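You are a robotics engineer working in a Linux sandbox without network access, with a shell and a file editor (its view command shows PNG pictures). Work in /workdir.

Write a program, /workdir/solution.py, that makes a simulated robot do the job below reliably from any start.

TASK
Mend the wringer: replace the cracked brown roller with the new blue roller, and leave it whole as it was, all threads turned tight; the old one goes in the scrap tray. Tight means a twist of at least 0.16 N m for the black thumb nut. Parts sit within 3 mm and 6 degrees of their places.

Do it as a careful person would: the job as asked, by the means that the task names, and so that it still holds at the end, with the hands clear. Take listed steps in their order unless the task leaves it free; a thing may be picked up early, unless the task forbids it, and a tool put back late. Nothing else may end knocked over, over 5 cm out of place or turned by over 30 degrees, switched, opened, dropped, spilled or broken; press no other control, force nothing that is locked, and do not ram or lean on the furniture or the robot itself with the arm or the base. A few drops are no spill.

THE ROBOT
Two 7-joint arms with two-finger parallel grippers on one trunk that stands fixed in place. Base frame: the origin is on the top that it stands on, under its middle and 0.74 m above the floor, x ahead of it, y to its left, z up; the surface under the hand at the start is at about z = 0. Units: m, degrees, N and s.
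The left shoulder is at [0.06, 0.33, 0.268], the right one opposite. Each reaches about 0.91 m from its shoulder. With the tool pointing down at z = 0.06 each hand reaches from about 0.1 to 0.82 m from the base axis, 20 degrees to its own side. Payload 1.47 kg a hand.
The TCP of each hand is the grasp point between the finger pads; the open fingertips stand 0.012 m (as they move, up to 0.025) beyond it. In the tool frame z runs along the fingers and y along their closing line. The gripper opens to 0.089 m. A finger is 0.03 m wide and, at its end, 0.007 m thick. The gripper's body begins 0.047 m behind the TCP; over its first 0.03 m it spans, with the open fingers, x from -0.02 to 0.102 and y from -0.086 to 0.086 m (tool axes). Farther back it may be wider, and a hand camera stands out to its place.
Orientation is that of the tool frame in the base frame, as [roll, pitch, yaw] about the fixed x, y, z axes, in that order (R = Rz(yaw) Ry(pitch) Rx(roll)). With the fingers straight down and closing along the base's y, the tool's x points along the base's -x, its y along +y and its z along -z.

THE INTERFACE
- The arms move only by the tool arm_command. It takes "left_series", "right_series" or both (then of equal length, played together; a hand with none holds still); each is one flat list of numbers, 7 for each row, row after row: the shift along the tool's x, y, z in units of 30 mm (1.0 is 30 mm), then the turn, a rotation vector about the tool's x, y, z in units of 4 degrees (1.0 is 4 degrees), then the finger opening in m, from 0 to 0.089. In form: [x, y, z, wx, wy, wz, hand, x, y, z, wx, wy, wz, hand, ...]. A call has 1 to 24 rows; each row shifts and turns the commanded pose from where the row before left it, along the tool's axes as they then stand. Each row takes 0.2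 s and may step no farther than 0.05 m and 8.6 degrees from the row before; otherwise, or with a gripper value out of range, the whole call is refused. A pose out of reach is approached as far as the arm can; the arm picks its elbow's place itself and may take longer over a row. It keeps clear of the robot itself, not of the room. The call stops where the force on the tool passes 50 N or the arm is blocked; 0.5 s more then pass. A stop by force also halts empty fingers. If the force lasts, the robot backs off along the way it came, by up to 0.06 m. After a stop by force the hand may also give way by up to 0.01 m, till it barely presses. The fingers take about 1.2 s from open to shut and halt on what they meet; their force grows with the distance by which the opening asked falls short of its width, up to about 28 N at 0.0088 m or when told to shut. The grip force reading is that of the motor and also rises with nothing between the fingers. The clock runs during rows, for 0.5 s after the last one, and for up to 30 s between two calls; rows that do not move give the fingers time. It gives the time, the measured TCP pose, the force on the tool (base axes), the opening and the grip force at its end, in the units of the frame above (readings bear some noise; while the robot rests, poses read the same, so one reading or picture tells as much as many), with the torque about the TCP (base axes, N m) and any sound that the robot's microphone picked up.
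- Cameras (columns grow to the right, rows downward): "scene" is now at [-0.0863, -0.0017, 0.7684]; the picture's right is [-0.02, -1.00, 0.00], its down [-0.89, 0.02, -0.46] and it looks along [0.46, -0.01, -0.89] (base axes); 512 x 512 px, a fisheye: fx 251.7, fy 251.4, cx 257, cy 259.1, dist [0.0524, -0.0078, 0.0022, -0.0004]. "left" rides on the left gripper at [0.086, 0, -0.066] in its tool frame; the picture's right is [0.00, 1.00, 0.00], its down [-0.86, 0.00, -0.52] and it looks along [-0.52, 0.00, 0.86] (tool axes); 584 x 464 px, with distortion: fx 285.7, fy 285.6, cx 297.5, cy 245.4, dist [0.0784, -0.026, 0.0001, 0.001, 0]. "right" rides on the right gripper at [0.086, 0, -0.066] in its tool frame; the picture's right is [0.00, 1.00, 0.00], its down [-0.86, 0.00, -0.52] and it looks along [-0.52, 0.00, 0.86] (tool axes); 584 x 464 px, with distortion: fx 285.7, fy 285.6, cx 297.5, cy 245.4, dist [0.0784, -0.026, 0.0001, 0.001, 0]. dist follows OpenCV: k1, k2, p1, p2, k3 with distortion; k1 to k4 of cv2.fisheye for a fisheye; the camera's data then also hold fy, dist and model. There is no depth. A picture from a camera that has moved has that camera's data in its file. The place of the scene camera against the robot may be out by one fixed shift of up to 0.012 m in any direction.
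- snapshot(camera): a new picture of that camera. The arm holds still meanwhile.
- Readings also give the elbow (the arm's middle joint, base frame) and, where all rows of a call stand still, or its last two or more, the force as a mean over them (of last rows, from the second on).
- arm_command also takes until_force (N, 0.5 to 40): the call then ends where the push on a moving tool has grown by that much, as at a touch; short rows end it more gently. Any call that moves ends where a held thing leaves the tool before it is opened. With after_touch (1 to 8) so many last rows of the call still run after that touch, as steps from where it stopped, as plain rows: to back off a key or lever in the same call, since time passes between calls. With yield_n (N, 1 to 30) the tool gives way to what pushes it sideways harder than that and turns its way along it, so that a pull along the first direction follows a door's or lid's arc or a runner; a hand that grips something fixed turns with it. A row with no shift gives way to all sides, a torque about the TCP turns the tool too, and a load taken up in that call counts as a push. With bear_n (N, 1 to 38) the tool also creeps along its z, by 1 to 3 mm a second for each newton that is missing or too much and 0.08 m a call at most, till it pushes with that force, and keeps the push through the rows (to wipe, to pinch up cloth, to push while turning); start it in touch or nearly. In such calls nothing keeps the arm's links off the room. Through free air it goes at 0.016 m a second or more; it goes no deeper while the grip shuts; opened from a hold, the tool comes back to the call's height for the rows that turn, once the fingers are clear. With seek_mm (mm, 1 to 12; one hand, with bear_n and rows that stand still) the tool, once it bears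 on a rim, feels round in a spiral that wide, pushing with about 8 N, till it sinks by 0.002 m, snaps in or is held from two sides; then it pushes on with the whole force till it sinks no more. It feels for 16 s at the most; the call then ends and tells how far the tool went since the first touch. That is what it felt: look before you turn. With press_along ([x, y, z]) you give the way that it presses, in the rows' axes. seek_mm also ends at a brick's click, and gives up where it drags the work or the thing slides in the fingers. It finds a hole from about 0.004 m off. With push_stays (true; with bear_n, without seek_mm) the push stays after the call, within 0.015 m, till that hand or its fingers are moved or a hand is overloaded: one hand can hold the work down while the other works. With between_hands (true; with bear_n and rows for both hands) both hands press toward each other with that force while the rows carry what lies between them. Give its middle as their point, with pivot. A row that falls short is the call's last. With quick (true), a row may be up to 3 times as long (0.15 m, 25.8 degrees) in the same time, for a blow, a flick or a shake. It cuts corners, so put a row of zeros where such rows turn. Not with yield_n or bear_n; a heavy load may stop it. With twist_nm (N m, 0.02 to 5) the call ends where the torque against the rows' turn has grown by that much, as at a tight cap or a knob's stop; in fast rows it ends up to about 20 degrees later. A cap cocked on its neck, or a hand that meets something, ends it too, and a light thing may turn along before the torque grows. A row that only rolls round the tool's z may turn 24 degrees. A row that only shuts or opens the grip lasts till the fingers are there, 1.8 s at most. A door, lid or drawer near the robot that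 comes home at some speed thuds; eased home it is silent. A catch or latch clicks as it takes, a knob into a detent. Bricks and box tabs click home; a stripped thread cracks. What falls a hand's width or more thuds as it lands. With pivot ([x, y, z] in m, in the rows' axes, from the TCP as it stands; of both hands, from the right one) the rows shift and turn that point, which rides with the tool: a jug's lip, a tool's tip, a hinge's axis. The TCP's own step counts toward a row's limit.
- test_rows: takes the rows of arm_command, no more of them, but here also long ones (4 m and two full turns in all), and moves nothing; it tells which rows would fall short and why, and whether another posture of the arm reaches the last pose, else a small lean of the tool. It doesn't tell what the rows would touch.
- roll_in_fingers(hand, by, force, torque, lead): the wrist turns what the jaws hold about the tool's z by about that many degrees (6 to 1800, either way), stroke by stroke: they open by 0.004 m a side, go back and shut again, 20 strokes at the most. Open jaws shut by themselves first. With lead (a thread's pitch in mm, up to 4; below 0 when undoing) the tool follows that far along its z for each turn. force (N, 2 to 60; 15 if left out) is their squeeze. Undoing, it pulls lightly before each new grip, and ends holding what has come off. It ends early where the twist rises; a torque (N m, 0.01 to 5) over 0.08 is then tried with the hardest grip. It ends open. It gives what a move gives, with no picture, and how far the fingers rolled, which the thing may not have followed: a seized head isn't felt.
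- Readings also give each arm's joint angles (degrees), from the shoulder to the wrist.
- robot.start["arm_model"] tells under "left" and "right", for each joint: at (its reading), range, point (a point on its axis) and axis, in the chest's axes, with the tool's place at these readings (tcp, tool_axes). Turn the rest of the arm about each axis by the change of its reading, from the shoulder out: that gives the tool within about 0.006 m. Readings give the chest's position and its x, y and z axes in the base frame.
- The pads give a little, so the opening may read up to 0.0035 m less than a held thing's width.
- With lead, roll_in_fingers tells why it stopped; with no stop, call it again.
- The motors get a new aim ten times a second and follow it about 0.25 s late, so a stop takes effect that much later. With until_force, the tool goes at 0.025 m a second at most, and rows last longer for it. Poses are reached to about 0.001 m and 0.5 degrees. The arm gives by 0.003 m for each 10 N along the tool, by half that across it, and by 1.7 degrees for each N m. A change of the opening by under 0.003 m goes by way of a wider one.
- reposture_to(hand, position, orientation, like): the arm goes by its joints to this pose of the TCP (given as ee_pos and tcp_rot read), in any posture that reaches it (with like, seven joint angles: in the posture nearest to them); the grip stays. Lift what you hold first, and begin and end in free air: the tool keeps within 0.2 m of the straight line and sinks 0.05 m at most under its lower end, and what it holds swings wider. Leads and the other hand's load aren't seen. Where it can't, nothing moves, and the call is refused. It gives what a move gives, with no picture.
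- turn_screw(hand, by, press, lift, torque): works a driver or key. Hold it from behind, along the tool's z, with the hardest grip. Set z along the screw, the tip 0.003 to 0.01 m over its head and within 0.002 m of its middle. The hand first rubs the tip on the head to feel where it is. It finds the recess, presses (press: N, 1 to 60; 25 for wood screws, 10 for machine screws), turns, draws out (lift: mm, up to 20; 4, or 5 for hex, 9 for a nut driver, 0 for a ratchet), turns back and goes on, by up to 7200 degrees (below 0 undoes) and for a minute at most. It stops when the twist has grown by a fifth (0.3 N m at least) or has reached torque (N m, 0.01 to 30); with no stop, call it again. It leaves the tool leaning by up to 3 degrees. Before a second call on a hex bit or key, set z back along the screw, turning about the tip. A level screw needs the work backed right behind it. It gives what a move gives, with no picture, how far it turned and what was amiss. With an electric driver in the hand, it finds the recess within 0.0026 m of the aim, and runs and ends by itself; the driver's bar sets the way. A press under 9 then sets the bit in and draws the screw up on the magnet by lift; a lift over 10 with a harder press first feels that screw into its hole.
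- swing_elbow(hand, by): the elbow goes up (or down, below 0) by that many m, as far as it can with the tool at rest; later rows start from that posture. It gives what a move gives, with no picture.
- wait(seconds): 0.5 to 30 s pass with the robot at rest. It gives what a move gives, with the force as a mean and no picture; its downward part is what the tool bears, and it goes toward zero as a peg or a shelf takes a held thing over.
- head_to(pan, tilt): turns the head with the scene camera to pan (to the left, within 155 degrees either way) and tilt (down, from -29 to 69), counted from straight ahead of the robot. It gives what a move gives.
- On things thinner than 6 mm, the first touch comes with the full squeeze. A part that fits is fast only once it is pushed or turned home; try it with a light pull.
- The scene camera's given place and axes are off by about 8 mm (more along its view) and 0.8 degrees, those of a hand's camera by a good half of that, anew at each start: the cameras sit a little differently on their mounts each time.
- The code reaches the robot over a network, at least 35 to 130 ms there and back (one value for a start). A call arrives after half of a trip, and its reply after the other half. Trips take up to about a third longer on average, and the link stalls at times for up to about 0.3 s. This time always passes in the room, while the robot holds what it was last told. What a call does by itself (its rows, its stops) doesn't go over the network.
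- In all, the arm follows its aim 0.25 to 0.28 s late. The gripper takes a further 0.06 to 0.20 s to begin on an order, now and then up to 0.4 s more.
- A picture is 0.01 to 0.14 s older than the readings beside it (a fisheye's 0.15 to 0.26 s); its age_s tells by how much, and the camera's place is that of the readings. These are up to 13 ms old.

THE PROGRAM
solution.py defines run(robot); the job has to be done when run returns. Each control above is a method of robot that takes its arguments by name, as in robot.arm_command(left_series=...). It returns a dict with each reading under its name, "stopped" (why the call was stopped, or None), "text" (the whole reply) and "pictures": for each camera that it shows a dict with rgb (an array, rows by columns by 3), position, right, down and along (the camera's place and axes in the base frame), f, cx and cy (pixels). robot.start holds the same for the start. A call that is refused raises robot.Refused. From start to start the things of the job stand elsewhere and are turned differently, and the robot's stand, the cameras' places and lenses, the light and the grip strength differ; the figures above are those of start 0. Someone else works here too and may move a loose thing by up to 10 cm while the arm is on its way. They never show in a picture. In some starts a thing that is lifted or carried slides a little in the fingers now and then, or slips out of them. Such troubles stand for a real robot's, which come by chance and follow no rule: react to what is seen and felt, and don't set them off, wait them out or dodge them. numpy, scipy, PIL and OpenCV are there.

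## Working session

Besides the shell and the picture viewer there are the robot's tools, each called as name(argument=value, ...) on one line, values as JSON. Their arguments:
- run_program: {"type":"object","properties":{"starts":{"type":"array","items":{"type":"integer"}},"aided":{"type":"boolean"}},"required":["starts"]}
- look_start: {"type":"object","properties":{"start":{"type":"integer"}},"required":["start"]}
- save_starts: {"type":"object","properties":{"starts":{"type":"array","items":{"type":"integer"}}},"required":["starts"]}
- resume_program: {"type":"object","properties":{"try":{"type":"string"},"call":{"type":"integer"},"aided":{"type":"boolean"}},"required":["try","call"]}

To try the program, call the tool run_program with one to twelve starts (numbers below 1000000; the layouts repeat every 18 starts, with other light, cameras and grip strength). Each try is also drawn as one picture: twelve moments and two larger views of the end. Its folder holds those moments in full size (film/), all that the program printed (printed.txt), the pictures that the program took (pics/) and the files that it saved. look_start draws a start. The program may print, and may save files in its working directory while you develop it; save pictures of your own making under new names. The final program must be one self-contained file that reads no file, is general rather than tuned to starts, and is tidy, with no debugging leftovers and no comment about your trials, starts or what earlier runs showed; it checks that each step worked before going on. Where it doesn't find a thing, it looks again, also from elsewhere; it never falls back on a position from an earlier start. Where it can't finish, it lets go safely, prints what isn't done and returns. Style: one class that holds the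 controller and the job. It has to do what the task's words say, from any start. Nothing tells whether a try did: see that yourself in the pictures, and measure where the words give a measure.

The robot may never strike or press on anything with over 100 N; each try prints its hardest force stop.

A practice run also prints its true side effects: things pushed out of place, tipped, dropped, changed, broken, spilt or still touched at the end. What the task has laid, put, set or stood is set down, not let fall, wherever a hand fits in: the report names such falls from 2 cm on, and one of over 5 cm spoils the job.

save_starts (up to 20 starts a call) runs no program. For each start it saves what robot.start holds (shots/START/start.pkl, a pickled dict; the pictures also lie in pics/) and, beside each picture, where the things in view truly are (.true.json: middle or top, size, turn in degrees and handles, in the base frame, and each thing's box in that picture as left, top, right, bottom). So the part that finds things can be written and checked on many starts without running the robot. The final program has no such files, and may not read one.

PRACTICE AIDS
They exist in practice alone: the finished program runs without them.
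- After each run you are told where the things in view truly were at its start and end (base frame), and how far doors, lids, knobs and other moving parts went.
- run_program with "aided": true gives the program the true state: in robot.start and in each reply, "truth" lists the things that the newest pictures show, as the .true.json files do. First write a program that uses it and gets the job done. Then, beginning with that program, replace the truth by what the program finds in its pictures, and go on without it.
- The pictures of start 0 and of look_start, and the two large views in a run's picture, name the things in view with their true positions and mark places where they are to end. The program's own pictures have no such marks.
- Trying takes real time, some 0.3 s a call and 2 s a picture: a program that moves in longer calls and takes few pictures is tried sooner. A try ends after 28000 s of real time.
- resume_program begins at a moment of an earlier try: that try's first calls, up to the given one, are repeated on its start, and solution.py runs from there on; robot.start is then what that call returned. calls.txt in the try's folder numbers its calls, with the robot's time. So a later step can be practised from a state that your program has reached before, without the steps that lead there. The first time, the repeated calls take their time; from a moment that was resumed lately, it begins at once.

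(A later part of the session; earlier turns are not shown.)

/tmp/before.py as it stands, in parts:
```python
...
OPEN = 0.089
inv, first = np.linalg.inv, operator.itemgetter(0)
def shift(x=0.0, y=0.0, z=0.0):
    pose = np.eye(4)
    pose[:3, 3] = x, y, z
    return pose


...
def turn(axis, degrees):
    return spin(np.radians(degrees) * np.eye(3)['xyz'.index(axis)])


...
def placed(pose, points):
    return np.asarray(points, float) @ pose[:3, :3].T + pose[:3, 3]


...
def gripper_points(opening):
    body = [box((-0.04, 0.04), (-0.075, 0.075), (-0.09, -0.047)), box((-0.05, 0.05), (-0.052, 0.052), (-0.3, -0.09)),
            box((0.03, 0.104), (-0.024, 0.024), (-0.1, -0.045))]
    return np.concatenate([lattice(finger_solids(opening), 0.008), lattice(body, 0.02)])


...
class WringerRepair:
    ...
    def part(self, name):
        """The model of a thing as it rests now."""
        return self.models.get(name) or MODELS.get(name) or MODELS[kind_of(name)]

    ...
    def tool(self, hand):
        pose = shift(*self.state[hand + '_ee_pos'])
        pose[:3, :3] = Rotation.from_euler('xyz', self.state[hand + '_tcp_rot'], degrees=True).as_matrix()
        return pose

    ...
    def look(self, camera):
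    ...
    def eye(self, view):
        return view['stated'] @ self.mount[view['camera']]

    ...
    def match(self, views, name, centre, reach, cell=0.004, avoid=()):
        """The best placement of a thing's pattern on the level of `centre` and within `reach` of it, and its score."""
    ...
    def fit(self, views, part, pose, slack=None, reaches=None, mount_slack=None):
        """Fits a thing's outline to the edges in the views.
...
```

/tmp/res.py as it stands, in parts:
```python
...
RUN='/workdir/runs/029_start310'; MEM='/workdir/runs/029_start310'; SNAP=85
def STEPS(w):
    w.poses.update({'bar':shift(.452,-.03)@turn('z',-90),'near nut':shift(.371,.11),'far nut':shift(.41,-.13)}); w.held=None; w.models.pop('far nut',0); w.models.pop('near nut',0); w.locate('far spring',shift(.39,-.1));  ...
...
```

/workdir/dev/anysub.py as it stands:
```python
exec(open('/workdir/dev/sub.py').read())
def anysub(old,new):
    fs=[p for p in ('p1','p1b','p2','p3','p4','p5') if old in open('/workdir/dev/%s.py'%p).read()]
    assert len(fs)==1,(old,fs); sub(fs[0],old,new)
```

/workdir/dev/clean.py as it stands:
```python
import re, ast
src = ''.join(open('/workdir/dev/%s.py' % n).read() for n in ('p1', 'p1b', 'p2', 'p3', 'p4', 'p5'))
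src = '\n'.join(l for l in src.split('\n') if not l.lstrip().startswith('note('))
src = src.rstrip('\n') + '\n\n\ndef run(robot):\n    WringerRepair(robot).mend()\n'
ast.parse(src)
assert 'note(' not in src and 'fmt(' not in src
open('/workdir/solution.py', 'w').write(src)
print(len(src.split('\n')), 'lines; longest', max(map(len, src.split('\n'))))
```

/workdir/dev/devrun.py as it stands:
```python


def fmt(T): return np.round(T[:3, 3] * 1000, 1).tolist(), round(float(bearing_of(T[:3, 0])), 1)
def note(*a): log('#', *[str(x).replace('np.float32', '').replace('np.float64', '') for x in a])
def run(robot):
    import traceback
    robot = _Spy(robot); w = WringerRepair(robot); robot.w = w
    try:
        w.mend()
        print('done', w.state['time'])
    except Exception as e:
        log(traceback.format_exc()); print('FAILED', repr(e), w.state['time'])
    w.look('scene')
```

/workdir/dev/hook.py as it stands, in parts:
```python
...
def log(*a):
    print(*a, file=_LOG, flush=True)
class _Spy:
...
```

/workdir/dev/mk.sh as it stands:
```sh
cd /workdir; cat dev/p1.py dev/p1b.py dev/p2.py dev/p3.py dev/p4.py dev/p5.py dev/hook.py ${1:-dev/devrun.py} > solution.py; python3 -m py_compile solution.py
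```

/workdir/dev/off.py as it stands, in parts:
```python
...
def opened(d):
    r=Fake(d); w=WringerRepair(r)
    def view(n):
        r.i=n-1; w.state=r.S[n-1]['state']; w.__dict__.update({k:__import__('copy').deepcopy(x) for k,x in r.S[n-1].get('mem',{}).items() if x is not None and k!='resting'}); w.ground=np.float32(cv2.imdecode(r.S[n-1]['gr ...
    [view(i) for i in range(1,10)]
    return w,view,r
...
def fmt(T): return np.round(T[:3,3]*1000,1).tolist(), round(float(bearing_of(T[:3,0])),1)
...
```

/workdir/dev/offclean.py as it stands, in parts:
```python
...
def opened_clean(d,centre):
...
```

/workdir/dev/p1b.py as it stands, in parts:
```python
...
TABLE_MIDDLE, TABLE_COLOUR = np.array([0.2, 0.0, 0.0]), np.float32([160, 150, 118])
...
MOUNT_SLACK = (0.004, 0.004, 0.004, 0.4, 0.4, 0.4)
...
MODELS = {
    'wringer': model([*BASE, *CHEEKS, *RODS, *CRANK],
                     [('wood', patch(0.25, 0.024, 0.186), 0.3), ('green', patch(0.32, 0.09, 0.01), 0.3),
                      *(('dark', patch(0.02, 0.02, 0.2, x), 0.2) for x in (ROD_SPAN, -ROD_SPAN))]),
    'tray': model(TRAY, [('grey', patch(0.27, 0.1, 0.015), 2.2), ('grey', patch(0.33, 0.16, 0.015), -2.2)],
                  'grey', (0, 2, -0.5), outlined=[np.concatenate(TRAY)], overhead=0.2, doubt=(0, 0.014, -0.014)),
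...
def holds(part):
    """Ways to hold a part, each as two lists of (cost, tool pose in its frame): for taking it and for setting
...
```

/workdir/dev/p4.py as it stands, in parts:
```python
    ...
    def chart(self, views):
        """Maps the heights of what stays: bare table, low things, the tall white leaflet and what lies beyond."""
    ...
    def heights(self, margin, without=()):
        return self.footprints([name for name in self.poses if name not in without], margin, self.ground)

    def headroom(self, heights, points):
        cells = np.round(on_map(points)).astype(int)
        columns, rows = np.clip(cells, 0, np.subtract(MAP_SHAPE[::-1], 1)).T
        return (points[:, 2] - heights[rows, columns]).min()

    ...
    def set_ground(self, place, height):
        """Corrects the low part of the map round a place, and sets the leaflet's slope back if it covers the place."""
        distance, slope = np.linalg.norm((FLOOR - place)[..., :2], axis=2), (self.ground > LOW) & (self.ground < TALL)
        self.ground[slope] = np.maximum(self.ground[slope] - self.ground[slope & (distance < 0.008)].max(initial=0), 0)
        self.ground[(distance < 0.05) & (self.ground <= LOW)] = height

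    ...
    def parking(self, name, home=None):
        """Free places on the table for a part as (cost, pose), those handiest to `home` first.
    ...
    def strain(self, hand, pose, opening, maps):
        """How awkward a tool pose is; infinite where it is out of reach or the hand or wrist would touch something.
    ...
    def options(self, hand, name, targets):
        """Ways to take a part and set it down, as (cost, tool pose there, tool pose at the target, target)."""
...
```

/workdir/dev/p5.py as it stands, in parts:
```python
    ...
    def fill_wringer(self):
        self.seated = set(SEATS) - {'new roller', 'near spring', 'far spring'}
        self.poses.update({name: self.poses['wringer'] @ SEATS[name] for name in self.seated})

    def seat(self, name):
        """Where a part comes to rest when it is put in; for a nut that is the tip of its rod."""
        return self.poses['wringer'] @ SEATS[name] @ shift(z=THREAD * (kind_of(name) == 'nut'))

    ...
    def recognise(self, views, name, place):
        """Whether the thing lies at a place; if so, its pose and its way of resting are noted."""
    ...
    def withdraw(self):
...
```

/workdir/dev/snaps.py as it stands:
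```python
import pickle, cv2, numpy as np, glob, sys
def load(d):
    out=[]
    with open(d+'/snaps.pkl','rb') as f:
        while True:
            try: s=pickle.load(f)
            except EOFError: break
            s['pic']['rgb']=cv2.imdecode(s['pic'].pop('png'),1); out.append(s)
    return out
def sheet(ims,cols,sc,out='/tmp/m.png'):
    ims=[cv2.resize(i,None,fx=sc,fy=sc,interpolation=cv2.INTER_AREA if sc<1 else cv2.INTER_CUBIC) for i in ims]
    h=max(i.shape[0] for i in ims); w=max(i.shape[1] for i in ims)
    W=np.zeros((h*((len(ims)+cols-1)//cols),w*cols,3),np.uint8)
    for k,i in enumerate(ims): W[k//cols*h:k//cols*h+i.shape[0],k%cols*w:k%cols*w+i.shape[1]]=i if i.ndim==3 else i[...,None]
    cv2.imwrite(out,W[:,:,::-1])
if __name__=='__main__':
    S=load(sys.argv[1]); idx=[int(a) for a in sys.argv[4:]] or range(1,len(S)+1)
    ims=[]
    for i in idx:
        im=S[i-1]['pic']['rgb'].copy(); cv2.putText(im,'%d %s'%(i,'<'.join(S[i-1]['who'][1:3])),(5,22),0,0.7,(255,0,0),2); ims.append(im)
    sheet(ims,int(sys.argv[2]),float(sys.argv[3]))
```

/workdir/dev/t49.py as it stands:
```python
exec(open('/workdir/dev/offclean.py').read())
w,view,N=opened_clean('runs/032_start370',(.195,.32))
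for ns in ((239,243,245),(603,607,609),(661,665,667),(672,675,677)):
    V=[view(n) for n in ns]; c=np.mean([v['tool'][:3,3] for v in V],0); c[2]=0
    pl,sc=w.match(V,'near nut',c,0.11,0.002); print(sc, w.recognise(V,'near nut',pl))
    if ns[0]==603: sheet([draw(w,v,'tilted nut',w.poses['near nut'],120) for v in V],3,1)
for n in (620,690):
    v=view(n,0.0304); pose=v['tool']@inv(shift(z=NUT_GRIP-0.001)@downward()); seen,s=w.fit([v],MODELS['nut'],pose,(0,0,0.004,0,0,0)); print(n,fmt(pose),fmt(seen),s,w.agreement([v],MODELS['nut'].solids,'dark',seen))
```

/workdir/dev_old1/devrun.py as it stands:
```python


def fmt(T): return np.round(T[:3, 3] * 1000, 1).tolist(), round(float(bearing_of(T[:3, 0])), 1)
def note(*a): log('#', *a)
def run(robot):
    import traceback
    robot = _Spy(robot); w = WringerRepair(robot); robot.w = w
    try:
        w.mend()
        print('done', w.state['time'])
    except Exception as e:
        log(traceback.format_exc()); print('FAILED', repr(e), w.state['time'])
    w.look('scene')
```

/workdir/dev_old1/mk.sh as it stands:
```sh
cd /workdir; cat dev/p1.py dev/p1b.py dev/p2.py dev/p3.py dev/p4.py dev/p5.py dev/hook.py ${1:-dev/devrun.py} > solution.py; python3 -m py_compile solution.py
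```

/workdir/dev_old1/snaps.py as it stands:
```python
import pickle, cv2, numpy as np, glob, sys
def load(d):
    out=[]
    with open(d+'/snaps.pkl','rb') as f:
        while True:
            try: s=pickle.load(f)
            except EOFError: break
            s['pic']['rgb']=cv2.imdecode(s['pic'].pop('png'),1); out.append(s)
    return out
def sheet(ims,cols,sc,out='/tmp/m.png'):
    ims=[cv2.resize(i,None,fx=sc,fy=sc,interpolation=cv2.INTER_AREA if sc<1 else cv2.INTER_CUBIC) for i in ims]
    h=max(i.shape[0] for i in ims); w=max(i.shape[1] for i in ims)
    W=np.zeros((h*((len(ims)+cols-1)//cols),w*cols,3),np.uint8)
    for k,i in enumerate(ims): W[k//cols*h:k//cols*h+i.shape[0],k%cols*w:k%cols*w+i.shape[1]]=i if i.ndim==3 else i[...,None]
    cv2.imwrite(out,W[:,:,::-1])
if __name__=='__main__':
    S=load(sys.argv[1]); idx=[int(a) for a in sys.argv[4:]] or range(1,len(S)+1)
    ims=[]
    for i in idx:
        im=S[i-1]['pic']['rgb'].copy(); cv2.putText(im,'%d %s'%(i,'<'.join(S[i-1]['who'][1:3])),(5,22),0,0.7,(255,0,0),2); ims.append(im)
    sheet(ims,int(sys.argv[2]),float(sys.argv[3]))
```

View /tmp/m.png

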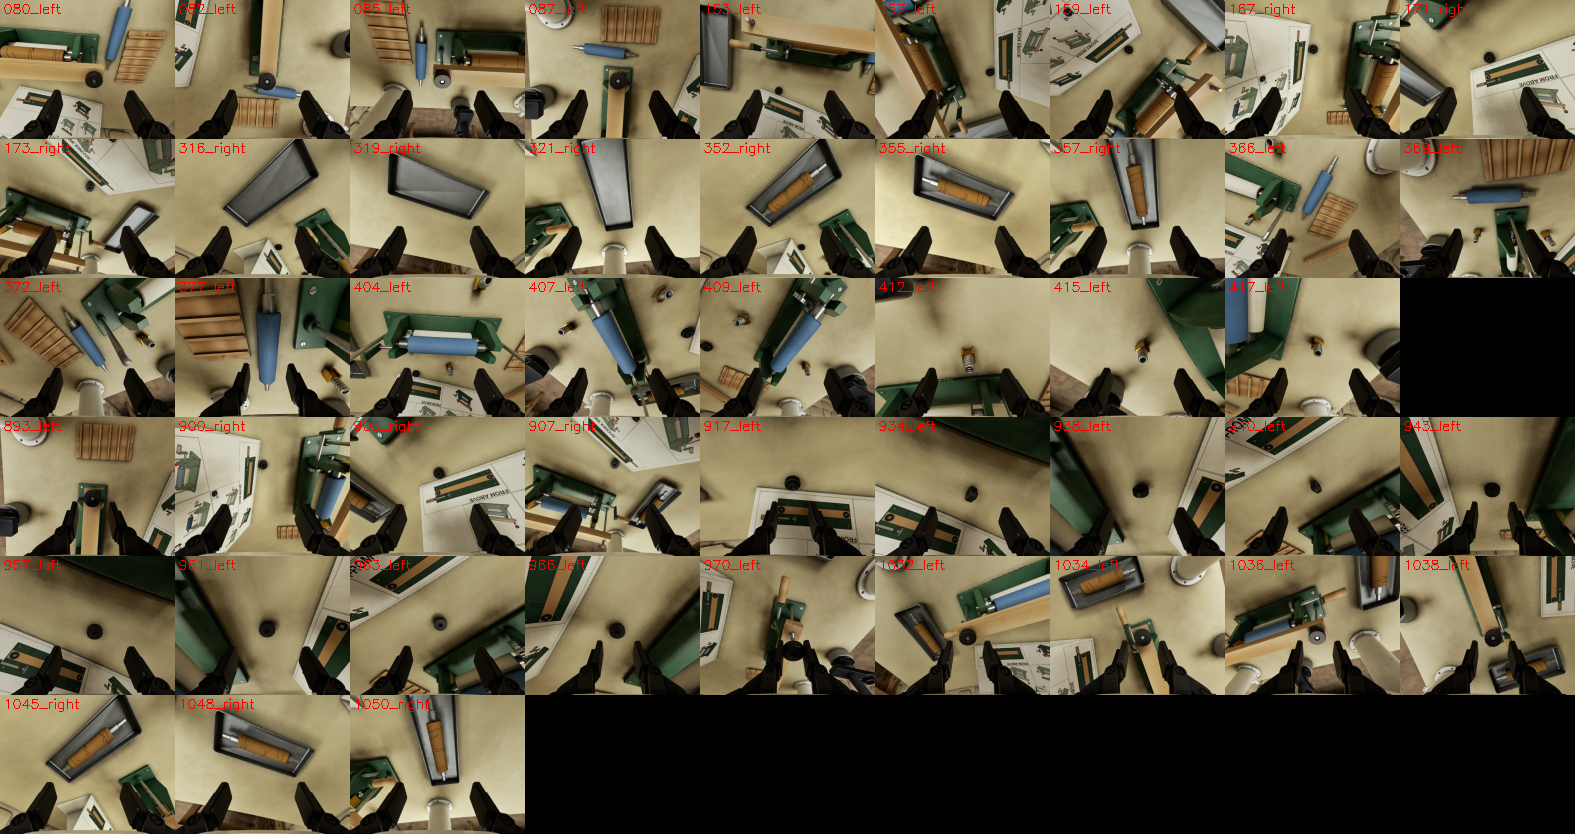

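```bash
cd /workdir && cat > dev/res_clean.py <<'E'
def run(robot):
    import traceback, glob, json
    old = _pickle.load(open('/workdir/shots/%d/start.pkl' % START, 'rb'))
    robot = _Spy(robot); now = robot.start; robot.start = dict(old)
    w = WringerRepair(robot); robot.w = w
    class Fake:
        def snapshot(s, camera): return dict(pictures={camera: s.pic})
    fake = Fake(); w.robot = fake
    files = {int(f.split('/')[-1].split('_')[0]): f for f in glob.glob(RUN + '/pics/*.json') if '/000_' not in f and 'true' not in f}
    def frame(p):
        cam = np.eye(4); cam[:3] = np.transpose([p[k] for k in ('right', 'down', 'along', 'position')]); return cam
    M = inv(w.tool('left')) @ frame(old['pictures']['left'])
    def view(n):
        f = files[n]; j = json.load(open(f)); j['rgb'] = cv2.imread(f[:-4] + 'png')[:, :, ::-1].copy(); c = f.split('_')[-1][:-5]; fake.pic = j
        T = frame(j) @ inv(M)
        w.state = {c + '_ee_pos': T[:3, 3], c + '_tcp_rot': Rotation.from_matrix(T[:3, :3]).as_euler('xyz', degrees=True), c + '_grip_width': OPEN}
        return w.look(c)
    N = sorted(files); V = [view(n) for n in N[:8]]
    w.poses = {k: w.match(V, k, TABLE_MIDDLE, 0.85, 0.006)[0] for k in ('tray', 'new roller')}
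    w.poses['wringer'] = shift(*CENTRE) @ turn('z', -90); w.chart(V); w.fill_wringer()
    V = [view(n) for n in N[9:17]]; sl = (0.01, 0.01, 0.001, 0, 0, 0)
    pose, _ = w.fit(V[:4], MODELS['nut'], w.poses['far nut'], sl, (20, 16, 10, 5, 3, 3), MOUNT_SLACK)
    pose, s = w.fit(V, MODELS['nut'], pose, sl, (10, 5, 3, 3), MOUNT_SLACK); w.calibrated.add('left')
    w.correction = shift(*(w.poses['far nut'] - pose)[:2, 3])
    w.seated = set(w.seated) - {'old roller'} - set(LOOSE) | {'new roller'}
    w.poses['new roller'] = w.seat('new roller'); w.poses['old roller'] = shift(z=0.004) @ w.poses['tray']
    for k, (x, y, yaw) in LOOSE.items(): w.poses[k] = shift(x, y) @ turn('z', yaw); w.set_ground(w.poses[k][:3, 3], 0)
    w.robot = robot; w.state = now; robot.last = now
    try:
        STEPS(w)
        w.withdraw()
        print('done', w.state['time'])
    except Exception as e:
        log(traceback.format_exc()); print('FAILED', repr(e), w.state['time'])
    w.look('scene')
E
cat > dev/mkresc.sh <<'E'
cd /workdir; (grep -E "^def (fmt|note)" dev/devrun.py; echo "RUN='/workdir/runs/$1'; START=${1##*start}; $2"; echo "def STEPS(w):"; echo "    $3"; cat dev/res_clean.py) > /tmp/res.py; sh dev/mk.sh /tmp/res.py
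E
python3 - <<'E'
exec(open('/workdir/dev/offclean.py').read())
w,view,N=opened_clean('runs/032_start370',(.195,.32))
V=[view(n) for n in (752,755,759)]; c=np.mean([v['tool'][:3,3] for v in V],0); c[2]=0
pl,sc=w.match(V,'far nut',c,.11,0.002); print(sc, w.recognise(V,'far nut',pl))
w,view,N=opened_clean('runs/032_start363',(.295,-.03))
V=[view(n) for n in (509,539,570)]; c=np.array([.48,-.13,0])
pl,sc=w.match(V,'far nut',c,.08,0.002); print(sc, w.recognise(V,'far nut',pl))
E
sh dev/mkresc.sh 032_start370 "CENTRE=(.195,.32); LOOSE={'near nut':(.384,.534,0),'far nut':(.35,.09,0)}" "w.screw_on('near nut')"
```

```text
([195.8, 169.1, 186.2], 0.0) 0.90449786
# recognise far nut ([411.9, 108.8, 0.0], 0.0) [('nut', ([410.2, 108.5, 0.0], 0.0), (0.95), (0.9)), ('tilted nut', ([409.9, 107.5, 0.0], -91.0), (0.55), (0.81))]
1.1599556803703308 True
([294.2, -180.9, 186.1], 0.0) 0.89214164
# recognise far nut ([488.0, -128.0, 0.0], 0.0) [('upturned nut', ([487.6, -129.9, 0.0], 0.0), (0.74), (0.91)), ('tilted nut', ([486.7, -129.0, 0.0], 149.0), (0.59), (0.81))]
0.8723802417516708 True
```

save_starts(starts=[363,370])

```text
shots/363: start.pkl, pics/000_scene.true.json, pics/000_right.true.json, pics/000_left.true.json
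shots/370: start.pkl, pics/000_scene.true.json, pics/000_right.true.json, pics/000_left.true.json
```

```bash
cd /workdir && sh dev/mkresc.sh 032_start370 "CENTRE=(.195,.32); LOOSE={'near nut':(.384,.534,0),'far nut':(.41,.108,0)}" "w.screw_on('near nut')"
```

```text
(no output)
```

resume_program(try="032_start370", call=544, aided=true)

```text
start 370: the program ran to its end; ended at 1317 s after 130 calls; force stops 0; side effects: none; picture: runs/034_start370/film.png
truly, at the start (base frame, m): white geared roller middle [0.195, 0.32, 0.062], turned -90.0 degrees; blue roller middle [0.063, 0.631, 0.02], turned -57.0 degrees; pressure bar middle [0.194, 0.32, 0.176], turned -90.0 degrees; bronze bearing middle [0.195, 0.425, 0.129], turned -90.0 degrees; pressure spring middle [0.195, 0.425, 0.151], turned -90.0 degrees; black thumb nut middle [0.195, 0.47, 0.195], turned -90.0 degrees; black thumb nut middle [0.195, 0.17, 0.195], turned -90.0 degrees; cracked brown roller middle [0.195, 0.32, 0.102], turned -90.0 degrees; wringer scrap top [0.265, -0.03, 0.004], turned -90.0 degrees; leaflet middle [0.57, 0.275, 0.133], turned -85.0 degrees; scrap tray middle [0.265, -0.03, 0.015], turned -90.0 degrees
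truly, at the end (base frame, m): white geared roller middle [0.195, 0.32, 0.062], turned -90.0 degrees; blue roller middle [0.195, 0.319, 0.102], turned -90.0 degrees; pressure bar middle [0.195, 0.319, 0.176], turned -90.0 degrees; black thumb nut middle [0.195, 0.47, 0.195], turned 21.0 degrees; black thumb nut middle [0.41, 0.109, 0.009], turned 4.0 degrees; cracked brown roller middle [0.265, -0.032, 0.024], turned 180.0 degrees; wringer scrap top [0.265, -0.03, 0.004], turned -90.0 degrees
done 1316.9
```

```bash
cd /workdir; grep -E "^#|true" runs/034_start370/log.txt | cut -c1-230; sh dev/mkresc.sh 032_start363 "CENTRE=(.295,-.03); LOOSE={'near nut':(.5076,.171,0),'far nut':(.4876,-.13,0),'bar':(.508,.389,149.6),'far bearing':(.4316,-.042,0)}" "w.put_in('far bearing')"
```

```text
  true [('umb nut', [0.383, 0.536, 0.012], 24.0, 40), (' roller', [0.195, 0.319, 0.102], -90.0, 26)]
  true [('umb nut', [0.383, 0.536, 0.012], 24.0, 40), (' roller', [0.195, 0.319, 0.102], -90.0, 26)]
  true [('umb nut', [0.383, 0.536, 0.012], 24.0, 40), (' roller', [0.195, 0.319, 0.102], -90.0, 26)]
# match near nut ([384.0, 536.0, 0.0], 0.0) 1.16
# recognise near nut ([384.0, 536.0, 0.0], 0.0) [('tilted nut', ([383.6, 534.7, 0.0], -51.7), (0.83), (0.88)), ('nut', ([383.5, 535.0, 0.0], 0.0), (0.59), (0.83))]
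# plan near nut left False ([383.6, 534.7, 32.2], 38.3) [ 0. -0. -1.] ([490.0, 630.0, 32.2], 38.3) [ 0. -0. -1.]
  true [('umb nut', [0.383, 0.536, 0.012], 24.0, 40), (' roller', [0.195, 0.319, 0.102], -90.0, 26)]
# confirm near nut ([384.0, 535.1, 0.0], -53.2) 0.93 0.5 1.5
# set down near nut -0.6 True
  true [('umb nut', [0.492, 0.629, 0.014], 38.0, 90), (' roller', [0.195, 0.319, 0.102], -90.0, 26)]
  true [('umb nut', [0.492, 0.629, 0.014], 38.0, 90), (' roller', [0.195, 0.319, 0.102], -90.0, 26)]
  true [('umb nut', [0.492, 0.629, 0.014], 38.0, 90), (' roller', [0.195, 0.319, 0.102], -90.0, 26)]
# match near nut ([493.9, 627.1, 0.0], 0.0) 1.12
# recognise near nut ([493.9, 627.1, 0.0], 0.0) [('lying nut', ([493.7, 626.2, 0.0], -49.9), (0.75), (0.87)), ('tilted nut', ([494.6, 625.3, 0.0], -55.4), (0.51), (0.72))]
# plan near nut left True ([502.0, 616.3, 30.3], -49.9) [-0.17  0.2  -0.97] ([482.8, 638.6, 27.9], -49.9) [ 0.56 -0.66 -0.5 ]
  true [('umb nut', [0.492, 0.629, 0.014], 38.0, 90), (' roller', [0.195, 0.319, 0.102], -90.0, 26)]
# confirm near nut ([493.9, 625.8, 0.0], -51.6) 0.96 0.4 1.6
# set down near nut 1.6 True
  true [('umb nut', [0.488, 0.632, 0.009], 17.0, 0), (' roller', [0.195, 0.319, 0.102], -90.0, 26)]
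  true [('umb nut', [0.488, 0.632, 0.009], 17.0, 0), (' roller', [0.195, 0.319, 0.102], -90.0, 26)]
  true [('umb nut', [0.488, 0.632, 0.009], 17.0, 0), (' roller', [0.195, 0.319, 0.102], -90.0, 26)]
# match near nut ([487.5, 631.1, 0.0], 0.0) 1.14
# recognise near nut ([487.5, 631.1, 0.0], 0.0) [('nut', ([487.3, 631.6, 0.0], -49.9), (0.87), (0.84)), ('tilted nut', ([488.2, 630.9, 0.0], -24.3), (0.49), (0.76))]
# plan near nut left True ([487.3, 631.6, 26.9], 40.1) [ 0. -0. -1.] ([195.0, 470.0, 222.4], 45.0) [ 0. -0. -1.]
  true [('umb nut', [0.488, 0.632, 0.009], 17.0, 0), (' roller', [0.195, 0.319, 0.102], -90.0, 26)]
# confirm near nut ([487.8, 632.1, 0.0], -49.9) 0.83 0.7 0.0
  true [('umb nut', [0.194, 0.466, 0.225], 22.0, 0), ('bearing', [0.195, 0.425, 0.129], -90.0, 0)]
# sag near nut ([194.1, 466.5, 216.0], -44.9) ([194.1, 466.5, 216.2], -44.9) 0.94
# fit in near nut [0. 0.] -1.0 [ 0.1 -0. ]
# tight the twist at the wrist rose to the torque asked for 1.0
# nut at True ([195.0, 470.0, 186.1], -90.0) 0.8906897
```

resume_program(try="032_start363", call=433, aided=true)

```text
start 363: the program ran to its end; ended at 1171 s after 101 calls; force stops 0; side effects: none; picture: runs/035_start363/film.png
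truly, at the start (base frame, m): white geared roller middle [0.294, -0.03, 0.062], turned -90.0 degrees; blue roller middle [0.248, 0.195, 0.02], turned 175.0 degrees; pressure bar middle [0.294, -0.03, 0.176], turned -90.0 degrees; black thumb nut middle [0.295, 0.12, 0.195], turned -90.0 degrees; black thumb nut middle [0.295, -0.18, 0.195], turned -90.0 degrees; cracked brown roller middle [0.294, -0.03, 0.102], turned -90.0 degrees; wringer scrap top [0.365, -0.38, 0.004], turned -90.0 degrees; leaflet middle [0.637, -0.028, 0.133], turned -105.0 degrees
truly, at the end (base frame, m): white geared roller middle [0.295, -0.03, 0.062], turned -90.0 degrees; blue roller middle [0.295, -0.03, 0.102], turned 90.0 degrees; pressure bar middle [0.511, 0.389, 0.01], turned -30.0 degrees; bronze bearing middle [0.296, 0.075, 0.129], turned -90.0 degrees; pressure spring middle [0.296, 0.075, 0.151], turned -90.0 degrees; bronze bearing middle [0.295, -0.136, 0.129], turned -90.0 degrees; pressure spring middle [0.296, -0.135, 0.151], turned -136.0 degrees; black thumb nut middle [0.508, 0.171, 0.009], turned 119.0 degrees; black thumb nut middle [0.49, -0.13, 0.009], turned 79.0 degrees; cracked brown roller middle [0.364, -0.377, 0.024], turned 0.0 degrees; wringer scrap top [0.365, -0.38, 0.004], turned -90.0 degrees; scrap tray middle [0.365, -0.38, 0.015], turned -90.0 degrees
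done 1170.8
```

```bash
cd /workdir; grep -E "^#|true" runs/035_start363/log.txt | uniq | cut -c1-230; python3 - <<'E'
exec(open('/workdir/dev/off.py').read())
w,view,r=opened('runs/031_start339'); view(60)
import pickle
S=load('runs/034_start370'); s=S[3]; w.poses=dict(s['mem']['poses']); w.seated=set(s['mem']['seated']); w.ground=np.float32(cv2.imdecode(s['ground'],0))/500; w.held=None; w.models={'near nut':MODELS['tilted nut']}; w.misses=[]
P=w.poses['near nut']; part=MODELS['tilted nut']; (take,put),=holds(part)
maps=[w.heights(m,['near nut']) for m in (0,.005,.01)]
for yaw in range(0,360,30):
    p=P@turn('z',yaw); t=p@take[0][1]; pts=placed(t,gripper_points(part.opening))
    print(yaw, round(w.strain('left',t,part.opening,maps),2), round(1000*w.headroom(maps[0],pts),1))
w.poses['near nut']=P@turn('z',90); print([(round(o[0],2),fmt(o[2])) for o in w.options('left','near nut',w.parking('near nut'))[:3]])
o=w.options('left','near nut',w.parking('near nut'))[0]; g=o[2]@inv(o[1])@w.poses['near nut']@part.rest; print(np.round(g,3))
E
```

```text
  true [('bearing', [0.427, -0.044, 0.012], -64.0, 90), (' spring', [0.405, -0.055, 0.011], -54.0, 96)]
# match far bearing ([431.6, -42.0, 0.0], 0.0) 1.65
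# recognise far bearing ([431.6, -42.0, 0.0], 0.0) [('lying bearing', ([432.3, -41.4, 0.0], -153.8), (0.87), (0.84)), ('edgewise bearing', ([432.3, -41.4, 0.0], -153.0), (0.87), (0.84))]
# plan far bearing left False ([432.3, -41.4, 32.5], 26.2) [ 0. -0. -1.] ([470.0, 30.0, 32.5], 41.2) [ 0. -0. -1.]
  true [('bearing', [0.427, -0.044, 0.012], -64.0, 90), (' spring', [0.405, -0.055, 0.011], -54.0, 96)]
# confirm far bearing ([431.1, -42.5, 0.0], -152.9) 0.77 1.6 0.8
# set down far bearing -0.2 True
  true [('bearing', [0.466, 0.026, 0.012], -49.0, 90), (' spring', [0.448, 0.01, 0.011], -40.0, 96)]
# match far bearing ([470.6, 29.6, 0.0], 0.0) 1.65
# recognise far bearing ([470.6, 29.6, 0.0], 0.0) [('edgewise bearing', ([470.6, 29.7, 0.0], -140.0), (0.86), (0.84)), ('lying bearing', ([470.5, 29.7, 0.0], -140.0), (0.85), (0.83))]
# plan far bearing left True ([461.9, 22.4, 31.5], -140.0) [ 0.32  0.27 -0.91] ([436.3, 47.3, 28.0], -110.0) [-0.3  -0.81 -0.5 ]
  true [('bearing', [0.466, 0.026, 0.012], -49.0, 90), (' spring', [0.448, 0.01, 0.011], -40.0, 96)]
# confirm far bearing ([469.0, 28.4, 0.0], -138.6) 0.89 2.1 1.4
# set down far bearing 0.9 True
  true [('bearing', [0.43, 0.03, 0.021], -20.0, 0), (' spring', [0.43, 0.03, 0.043], -66.0, 0)]
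# match far bearing ([429.6, 28.1, 0.0], 0.0) 1.5
# recognise far bearing ([429.6, 28.1, 0.0], 0.0) [('bearing', ([429.6, 29.6, 0.0], -19.9), (0.87), (0.83)), ('edgewise bearing', ([430.2, 30.5, 0.0], -111.6), (0.46), (0.55))]
# plan far bearing left True ([433.6, 40.5, 33.7], -109.9) [-0.18 -0.5  -0.85] ([306.7, -135.0, 141.7], -180.0) [-0.53  0.   -0.85]
  true [('bearing', [0.43, 0.03, 0.021], -20.0, 0), (' spring', [0.43, 0.03, 0.043], -66.0, 0)]
# confirm far bearing ([430.3, 30.0, 0.0], -21.8) 1.0 0.8 1.9
  true [('bearing', [0.295, -0.135, 0.16], -90.0, 0), (' spring', [0.295, -0.135, 0.182], -136.0, 0)]
# askew far bearing 2
# fit in far bearing [0. 0.] 1.2 [ 0.4 -0.3]
  true [('bearing', [0.295, -0.136, 0.129], -90.0, 0), (' spring', [0.296, -0.135, 0.151], -136.0, 0)]
  true [(' spring', [0.296, -0.135, 0.151], -136.0, 0), ('bearing', [0.295, -0.136, 0.129], -90.0, 0)]
# confirm far bearing ([295.5, -135.6, 108.0], -90.2) 0.75 0.8 0.2
0 inf -12.4
30 inf -78.7
60 0.08 3.9
90 0.02 3.9
120 0.12 3.9
150 0.23 3.9
180 0.35 3.9
210 0.49 3.9
240 0.95 3.9
270 1.35 3.9
300 0.69 3.9
330 0.43 3.9
[(np.float64(0.76), ([413.2, 548.7, 30.9], 158.3)), (np.float64(0.88), ([413.2, 548.7, 30.9], 158.3)), (np.float64(0.88), ([413.2, 548.7, 30.9], 158.3))]
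[[-0.929 -0.37  -0.     0.41 ]
 [ 0.37  -0.929 -0.     0.55 ]
 [-0.     0.     1.    -0.   ]
 [ 0.     0.     0.     1.   ]]
```

```bash
cd /workdir && cat > dev/t52.py <<'E'
exec(open('/workdir/dev/off.py').read())
import re
from multiprocessing import Pool
def job(d):
    w,view,r=opened(d); L=open(d+'/log.txt').read().split('\n'); out=[d]; last=[]
    global note
    for l in L:
        if l.startswith('  snap'): last=(last+[int(l.split()[1])])[-3:]
        m=re.match(r"# recognise (\w+ nut) \(\[(.*?), (.*?), (.*?)\], (.*?)\) \[\('(.*?)'",l)
        if not m or len(out)>7: continue
        V=[view(n) for n in last]; w.models={}
        got=[]; note=lambda *a: got.append(a); t=time.time()
        ok=w.recognise(V,m[1],shift(*np.array([float(m[i]) for i in (2,3,4)])/1000)); f,g=got[0][3]
        out.append('[%s]->%s%s %.2f vs %s %.2f (%s z%.2f %.0fs)'%(m[6],f[0],'' if ok else ' NO',f[2]+f[3],g[0],g[2]+g[3],V[0]['camera'][0],V[0]['tool'][2,3],time.time()-t))
    return '; '.join(out)
with Pool(2) as p:
    for t in p.imap(job,sys.argv[1:]): print(t,flush=True)
E
timeout 560 python3 dev/t52.py runs/031_start* runs/022_start231 runs/027_start25[2-9]
```

```text
runs/031_start324; [nut]->nut 1.70 vs tilted nut 1.43 (l z0.08 6s); [nut]->nut 1.79 vs tilted nut 1.31 (l z0.08 6s)
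runs/031_start325; [nut]->nut 1.57 vs tilted nut 1.30 (l z0.08 5s); [nut]->nut 1.73 vs tilted nut 1.36 (l z0.08 5s)
runs/031_start326; [nut]->nut 1.73 vs tilted nut 1.33 (l z0.08 5s); [nut]->nut 1.82 vs tilted nut 1.40 (l z0.08 5s)
runs/031_start328; [nut]->nut 1.67 vs tilted nut 1.41 (l z0.08 5s); [nut]->nut 1.82 vs tilted nut 1.44 (l z0.08 4s)
runs/031_start329; [nut]->nut 1.88 vs tilted nut 1.68 (l z0.28 5s); [nut]->nut 1.91 vs tilted nut 1.42 (l z0.08 5s)
runs/031_start331; [nut]->nut 1.66 vs tilted nut 1.34 (l z0.08 5s); [nut]->nut 1.84 vs tilted nut 1.37 (l z0.08 4s)
runs/031_start332; [nut]->nut 1.69 vs tilted nut 1.32 (l z0.10 4s); [nut]->nut 1.86 vs tilted nut 1.87 (l z0.16 5s); [nut]->nut 1.87 vs tilted nut 1.60 (l z0.12 5s)
runs/031_start334; [nut]->nut 1.62 vs tilted nut 1.44 (l z0.08 5s); [nut]->nut 1.71 vs tilted nut 1.43 (l z0.08 4s)
runs/031_start335; [nut]->nut 1.81 vs tilted nut 1.42 (l z0.12 5s); [nut]->nut 1.89 vs tilted nut 1.73 (l z0.12 5s)
runs/031_start336; [nut]->nut 1.77 vs tilted nut 1.44 (l z0.28 4s); [nut]->nut 1.77 vs tilted nut 1.49 (l z0.08 4s)
runs/031_start338; [nut]->nut 1.66 vs tilted nut 1.34 (l z0.08 6s); [nut]->nut 1.76 vs tilted nut 1.41 (l z0.08 5s)
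runs/031_start339; [upturned nut]->nut 1.71 vs tilted nut 1.73 (l z0.28 4s); [nut]->nut 1.60 vs tilted nut 1.35 (l z0.27 6s); [nut]->nut 1.77 vs tilted nut 1.50 (l z0.12 6s)multiprocessing.pool.RemoteTraceback: 
"""
Traceback (most recent call last):
  File "/workdir/dev/t52.py", line 5, in job
    w,view,r=opened(d); L=open(d+'/log.txt').read().split('\n'); out=[d]; last=[]
             ~~~~~~^^^
  File "<string>", line 12, in opened
  File "<string>", line 9, in __init__
  File "/workdir/dev/snaps.py", line 4, in load
    with open(d+'/snaps.pkl','rb') as f:
         ~~~~^^^^^^^^^^^^^^^^^^^^^
FileNotFoundError: [Errno 2] No such file or directory: 'runs/022_start231/snaps.pkl'
"""

The above exception was the direct cause of the following exception:

Traceback (most recent call last):
  File "/workdir/dev/t52.py", line 17, in <module>
    for t in p.imap(job,sys.argv[1:]): print(t,flush=True)
             ~~~~~~^^^^^^^^^^^^^^^^^^
FileNotFoundError: [Errno 2] No such file or directory: 'runs/022_start231/snaps.pkl'
```

```bash
cd /workdir && python3 - <<'E'
exec(open('/workdir/dev/anysub.py').read())
anysub("turn_leans=(-20, 20), handicap=0.05)","turn_leans=(-20, 20), handicap=0.15)")
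E
python3 dev/t49.py | cut -c1-150 | head -5; python3 dev/clean.py; diff final/solution_032.py solution.py; md5sum solution.py; df -h /workdir | tail -1
```

```text
([195.8, 169.1, 186.2], 0.0) 0.90449786
# recognise near nut ([385.4, 535.0, 0.0], 0.0) [('tilted nut', ([384.2, 533.7, 0.0], -52.3), (0.8), (0.88)), ('nut', ([383.9, 534.1, 0.0], 0.0), (0.5
1.1545766592025757 True
# recognise near nut ([384.1, 535.7, 0.0], 0.0) [('tilted nut', ([384.2, 533.7, 0.0], -50.3), (0.81), (0.88)), ('nut', ([384.2, 534.3, 0.0], -52.3), (
1.153760701417923 True
1597 lines; longest 120
174,175c174,176
<     depths = part.z - 0.0075, part.z - 0.012
<     grips = dict(opening=0.052, headings=range(0, 360, 15), leans=(0, -25, 45), depths=depths)
---
>     points = np.concatenate(part.solids)
>     headings = [heading for heading in range(0, 360, 15) if np.abs(points @ turn('z', heading)[:3, 1]).max() < 0.03]
>     grips = dict(opening=0.052, headings=headings, leans=(0, -25, 45), depths=(part.z - 0.0075, part.z - 0.012))
210a212
> MODELS['tilted nut'] = toppled('nut', 0.0138, turn('y', 40), turn_leans=(-20, 20), handicap=0.15)
1287c1289
<         """How far the held part has slid down in the fingers."""
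---
>         """How far the held part has slid down in the fingers; None if it does not sit square between them."""
1290c1292
<         return np.clip((pose - seen)[2, 3], -0.006, 0.006) if support > 0.4 else 0.0
---
>         return np.clip((pose - seen)[2, 3], -0.006, 0.006) if support > 0.4 else None
1317,1318c1319,1322
<         if kind_of(name) == 'nut':
<             put = shift(z=self.sag(hand, name)) @ put
---
>         sag = self.sag(hand, name) if kind_of(name) == 'nut' else 0.0
>         if sag is None:
>             return False
>         put = shift(z=sag) @ put
572df3b9b4866db2a76a47d22ef24a2f  solution.py
/dev/vda        252G  5.7G   76G   8% /
```

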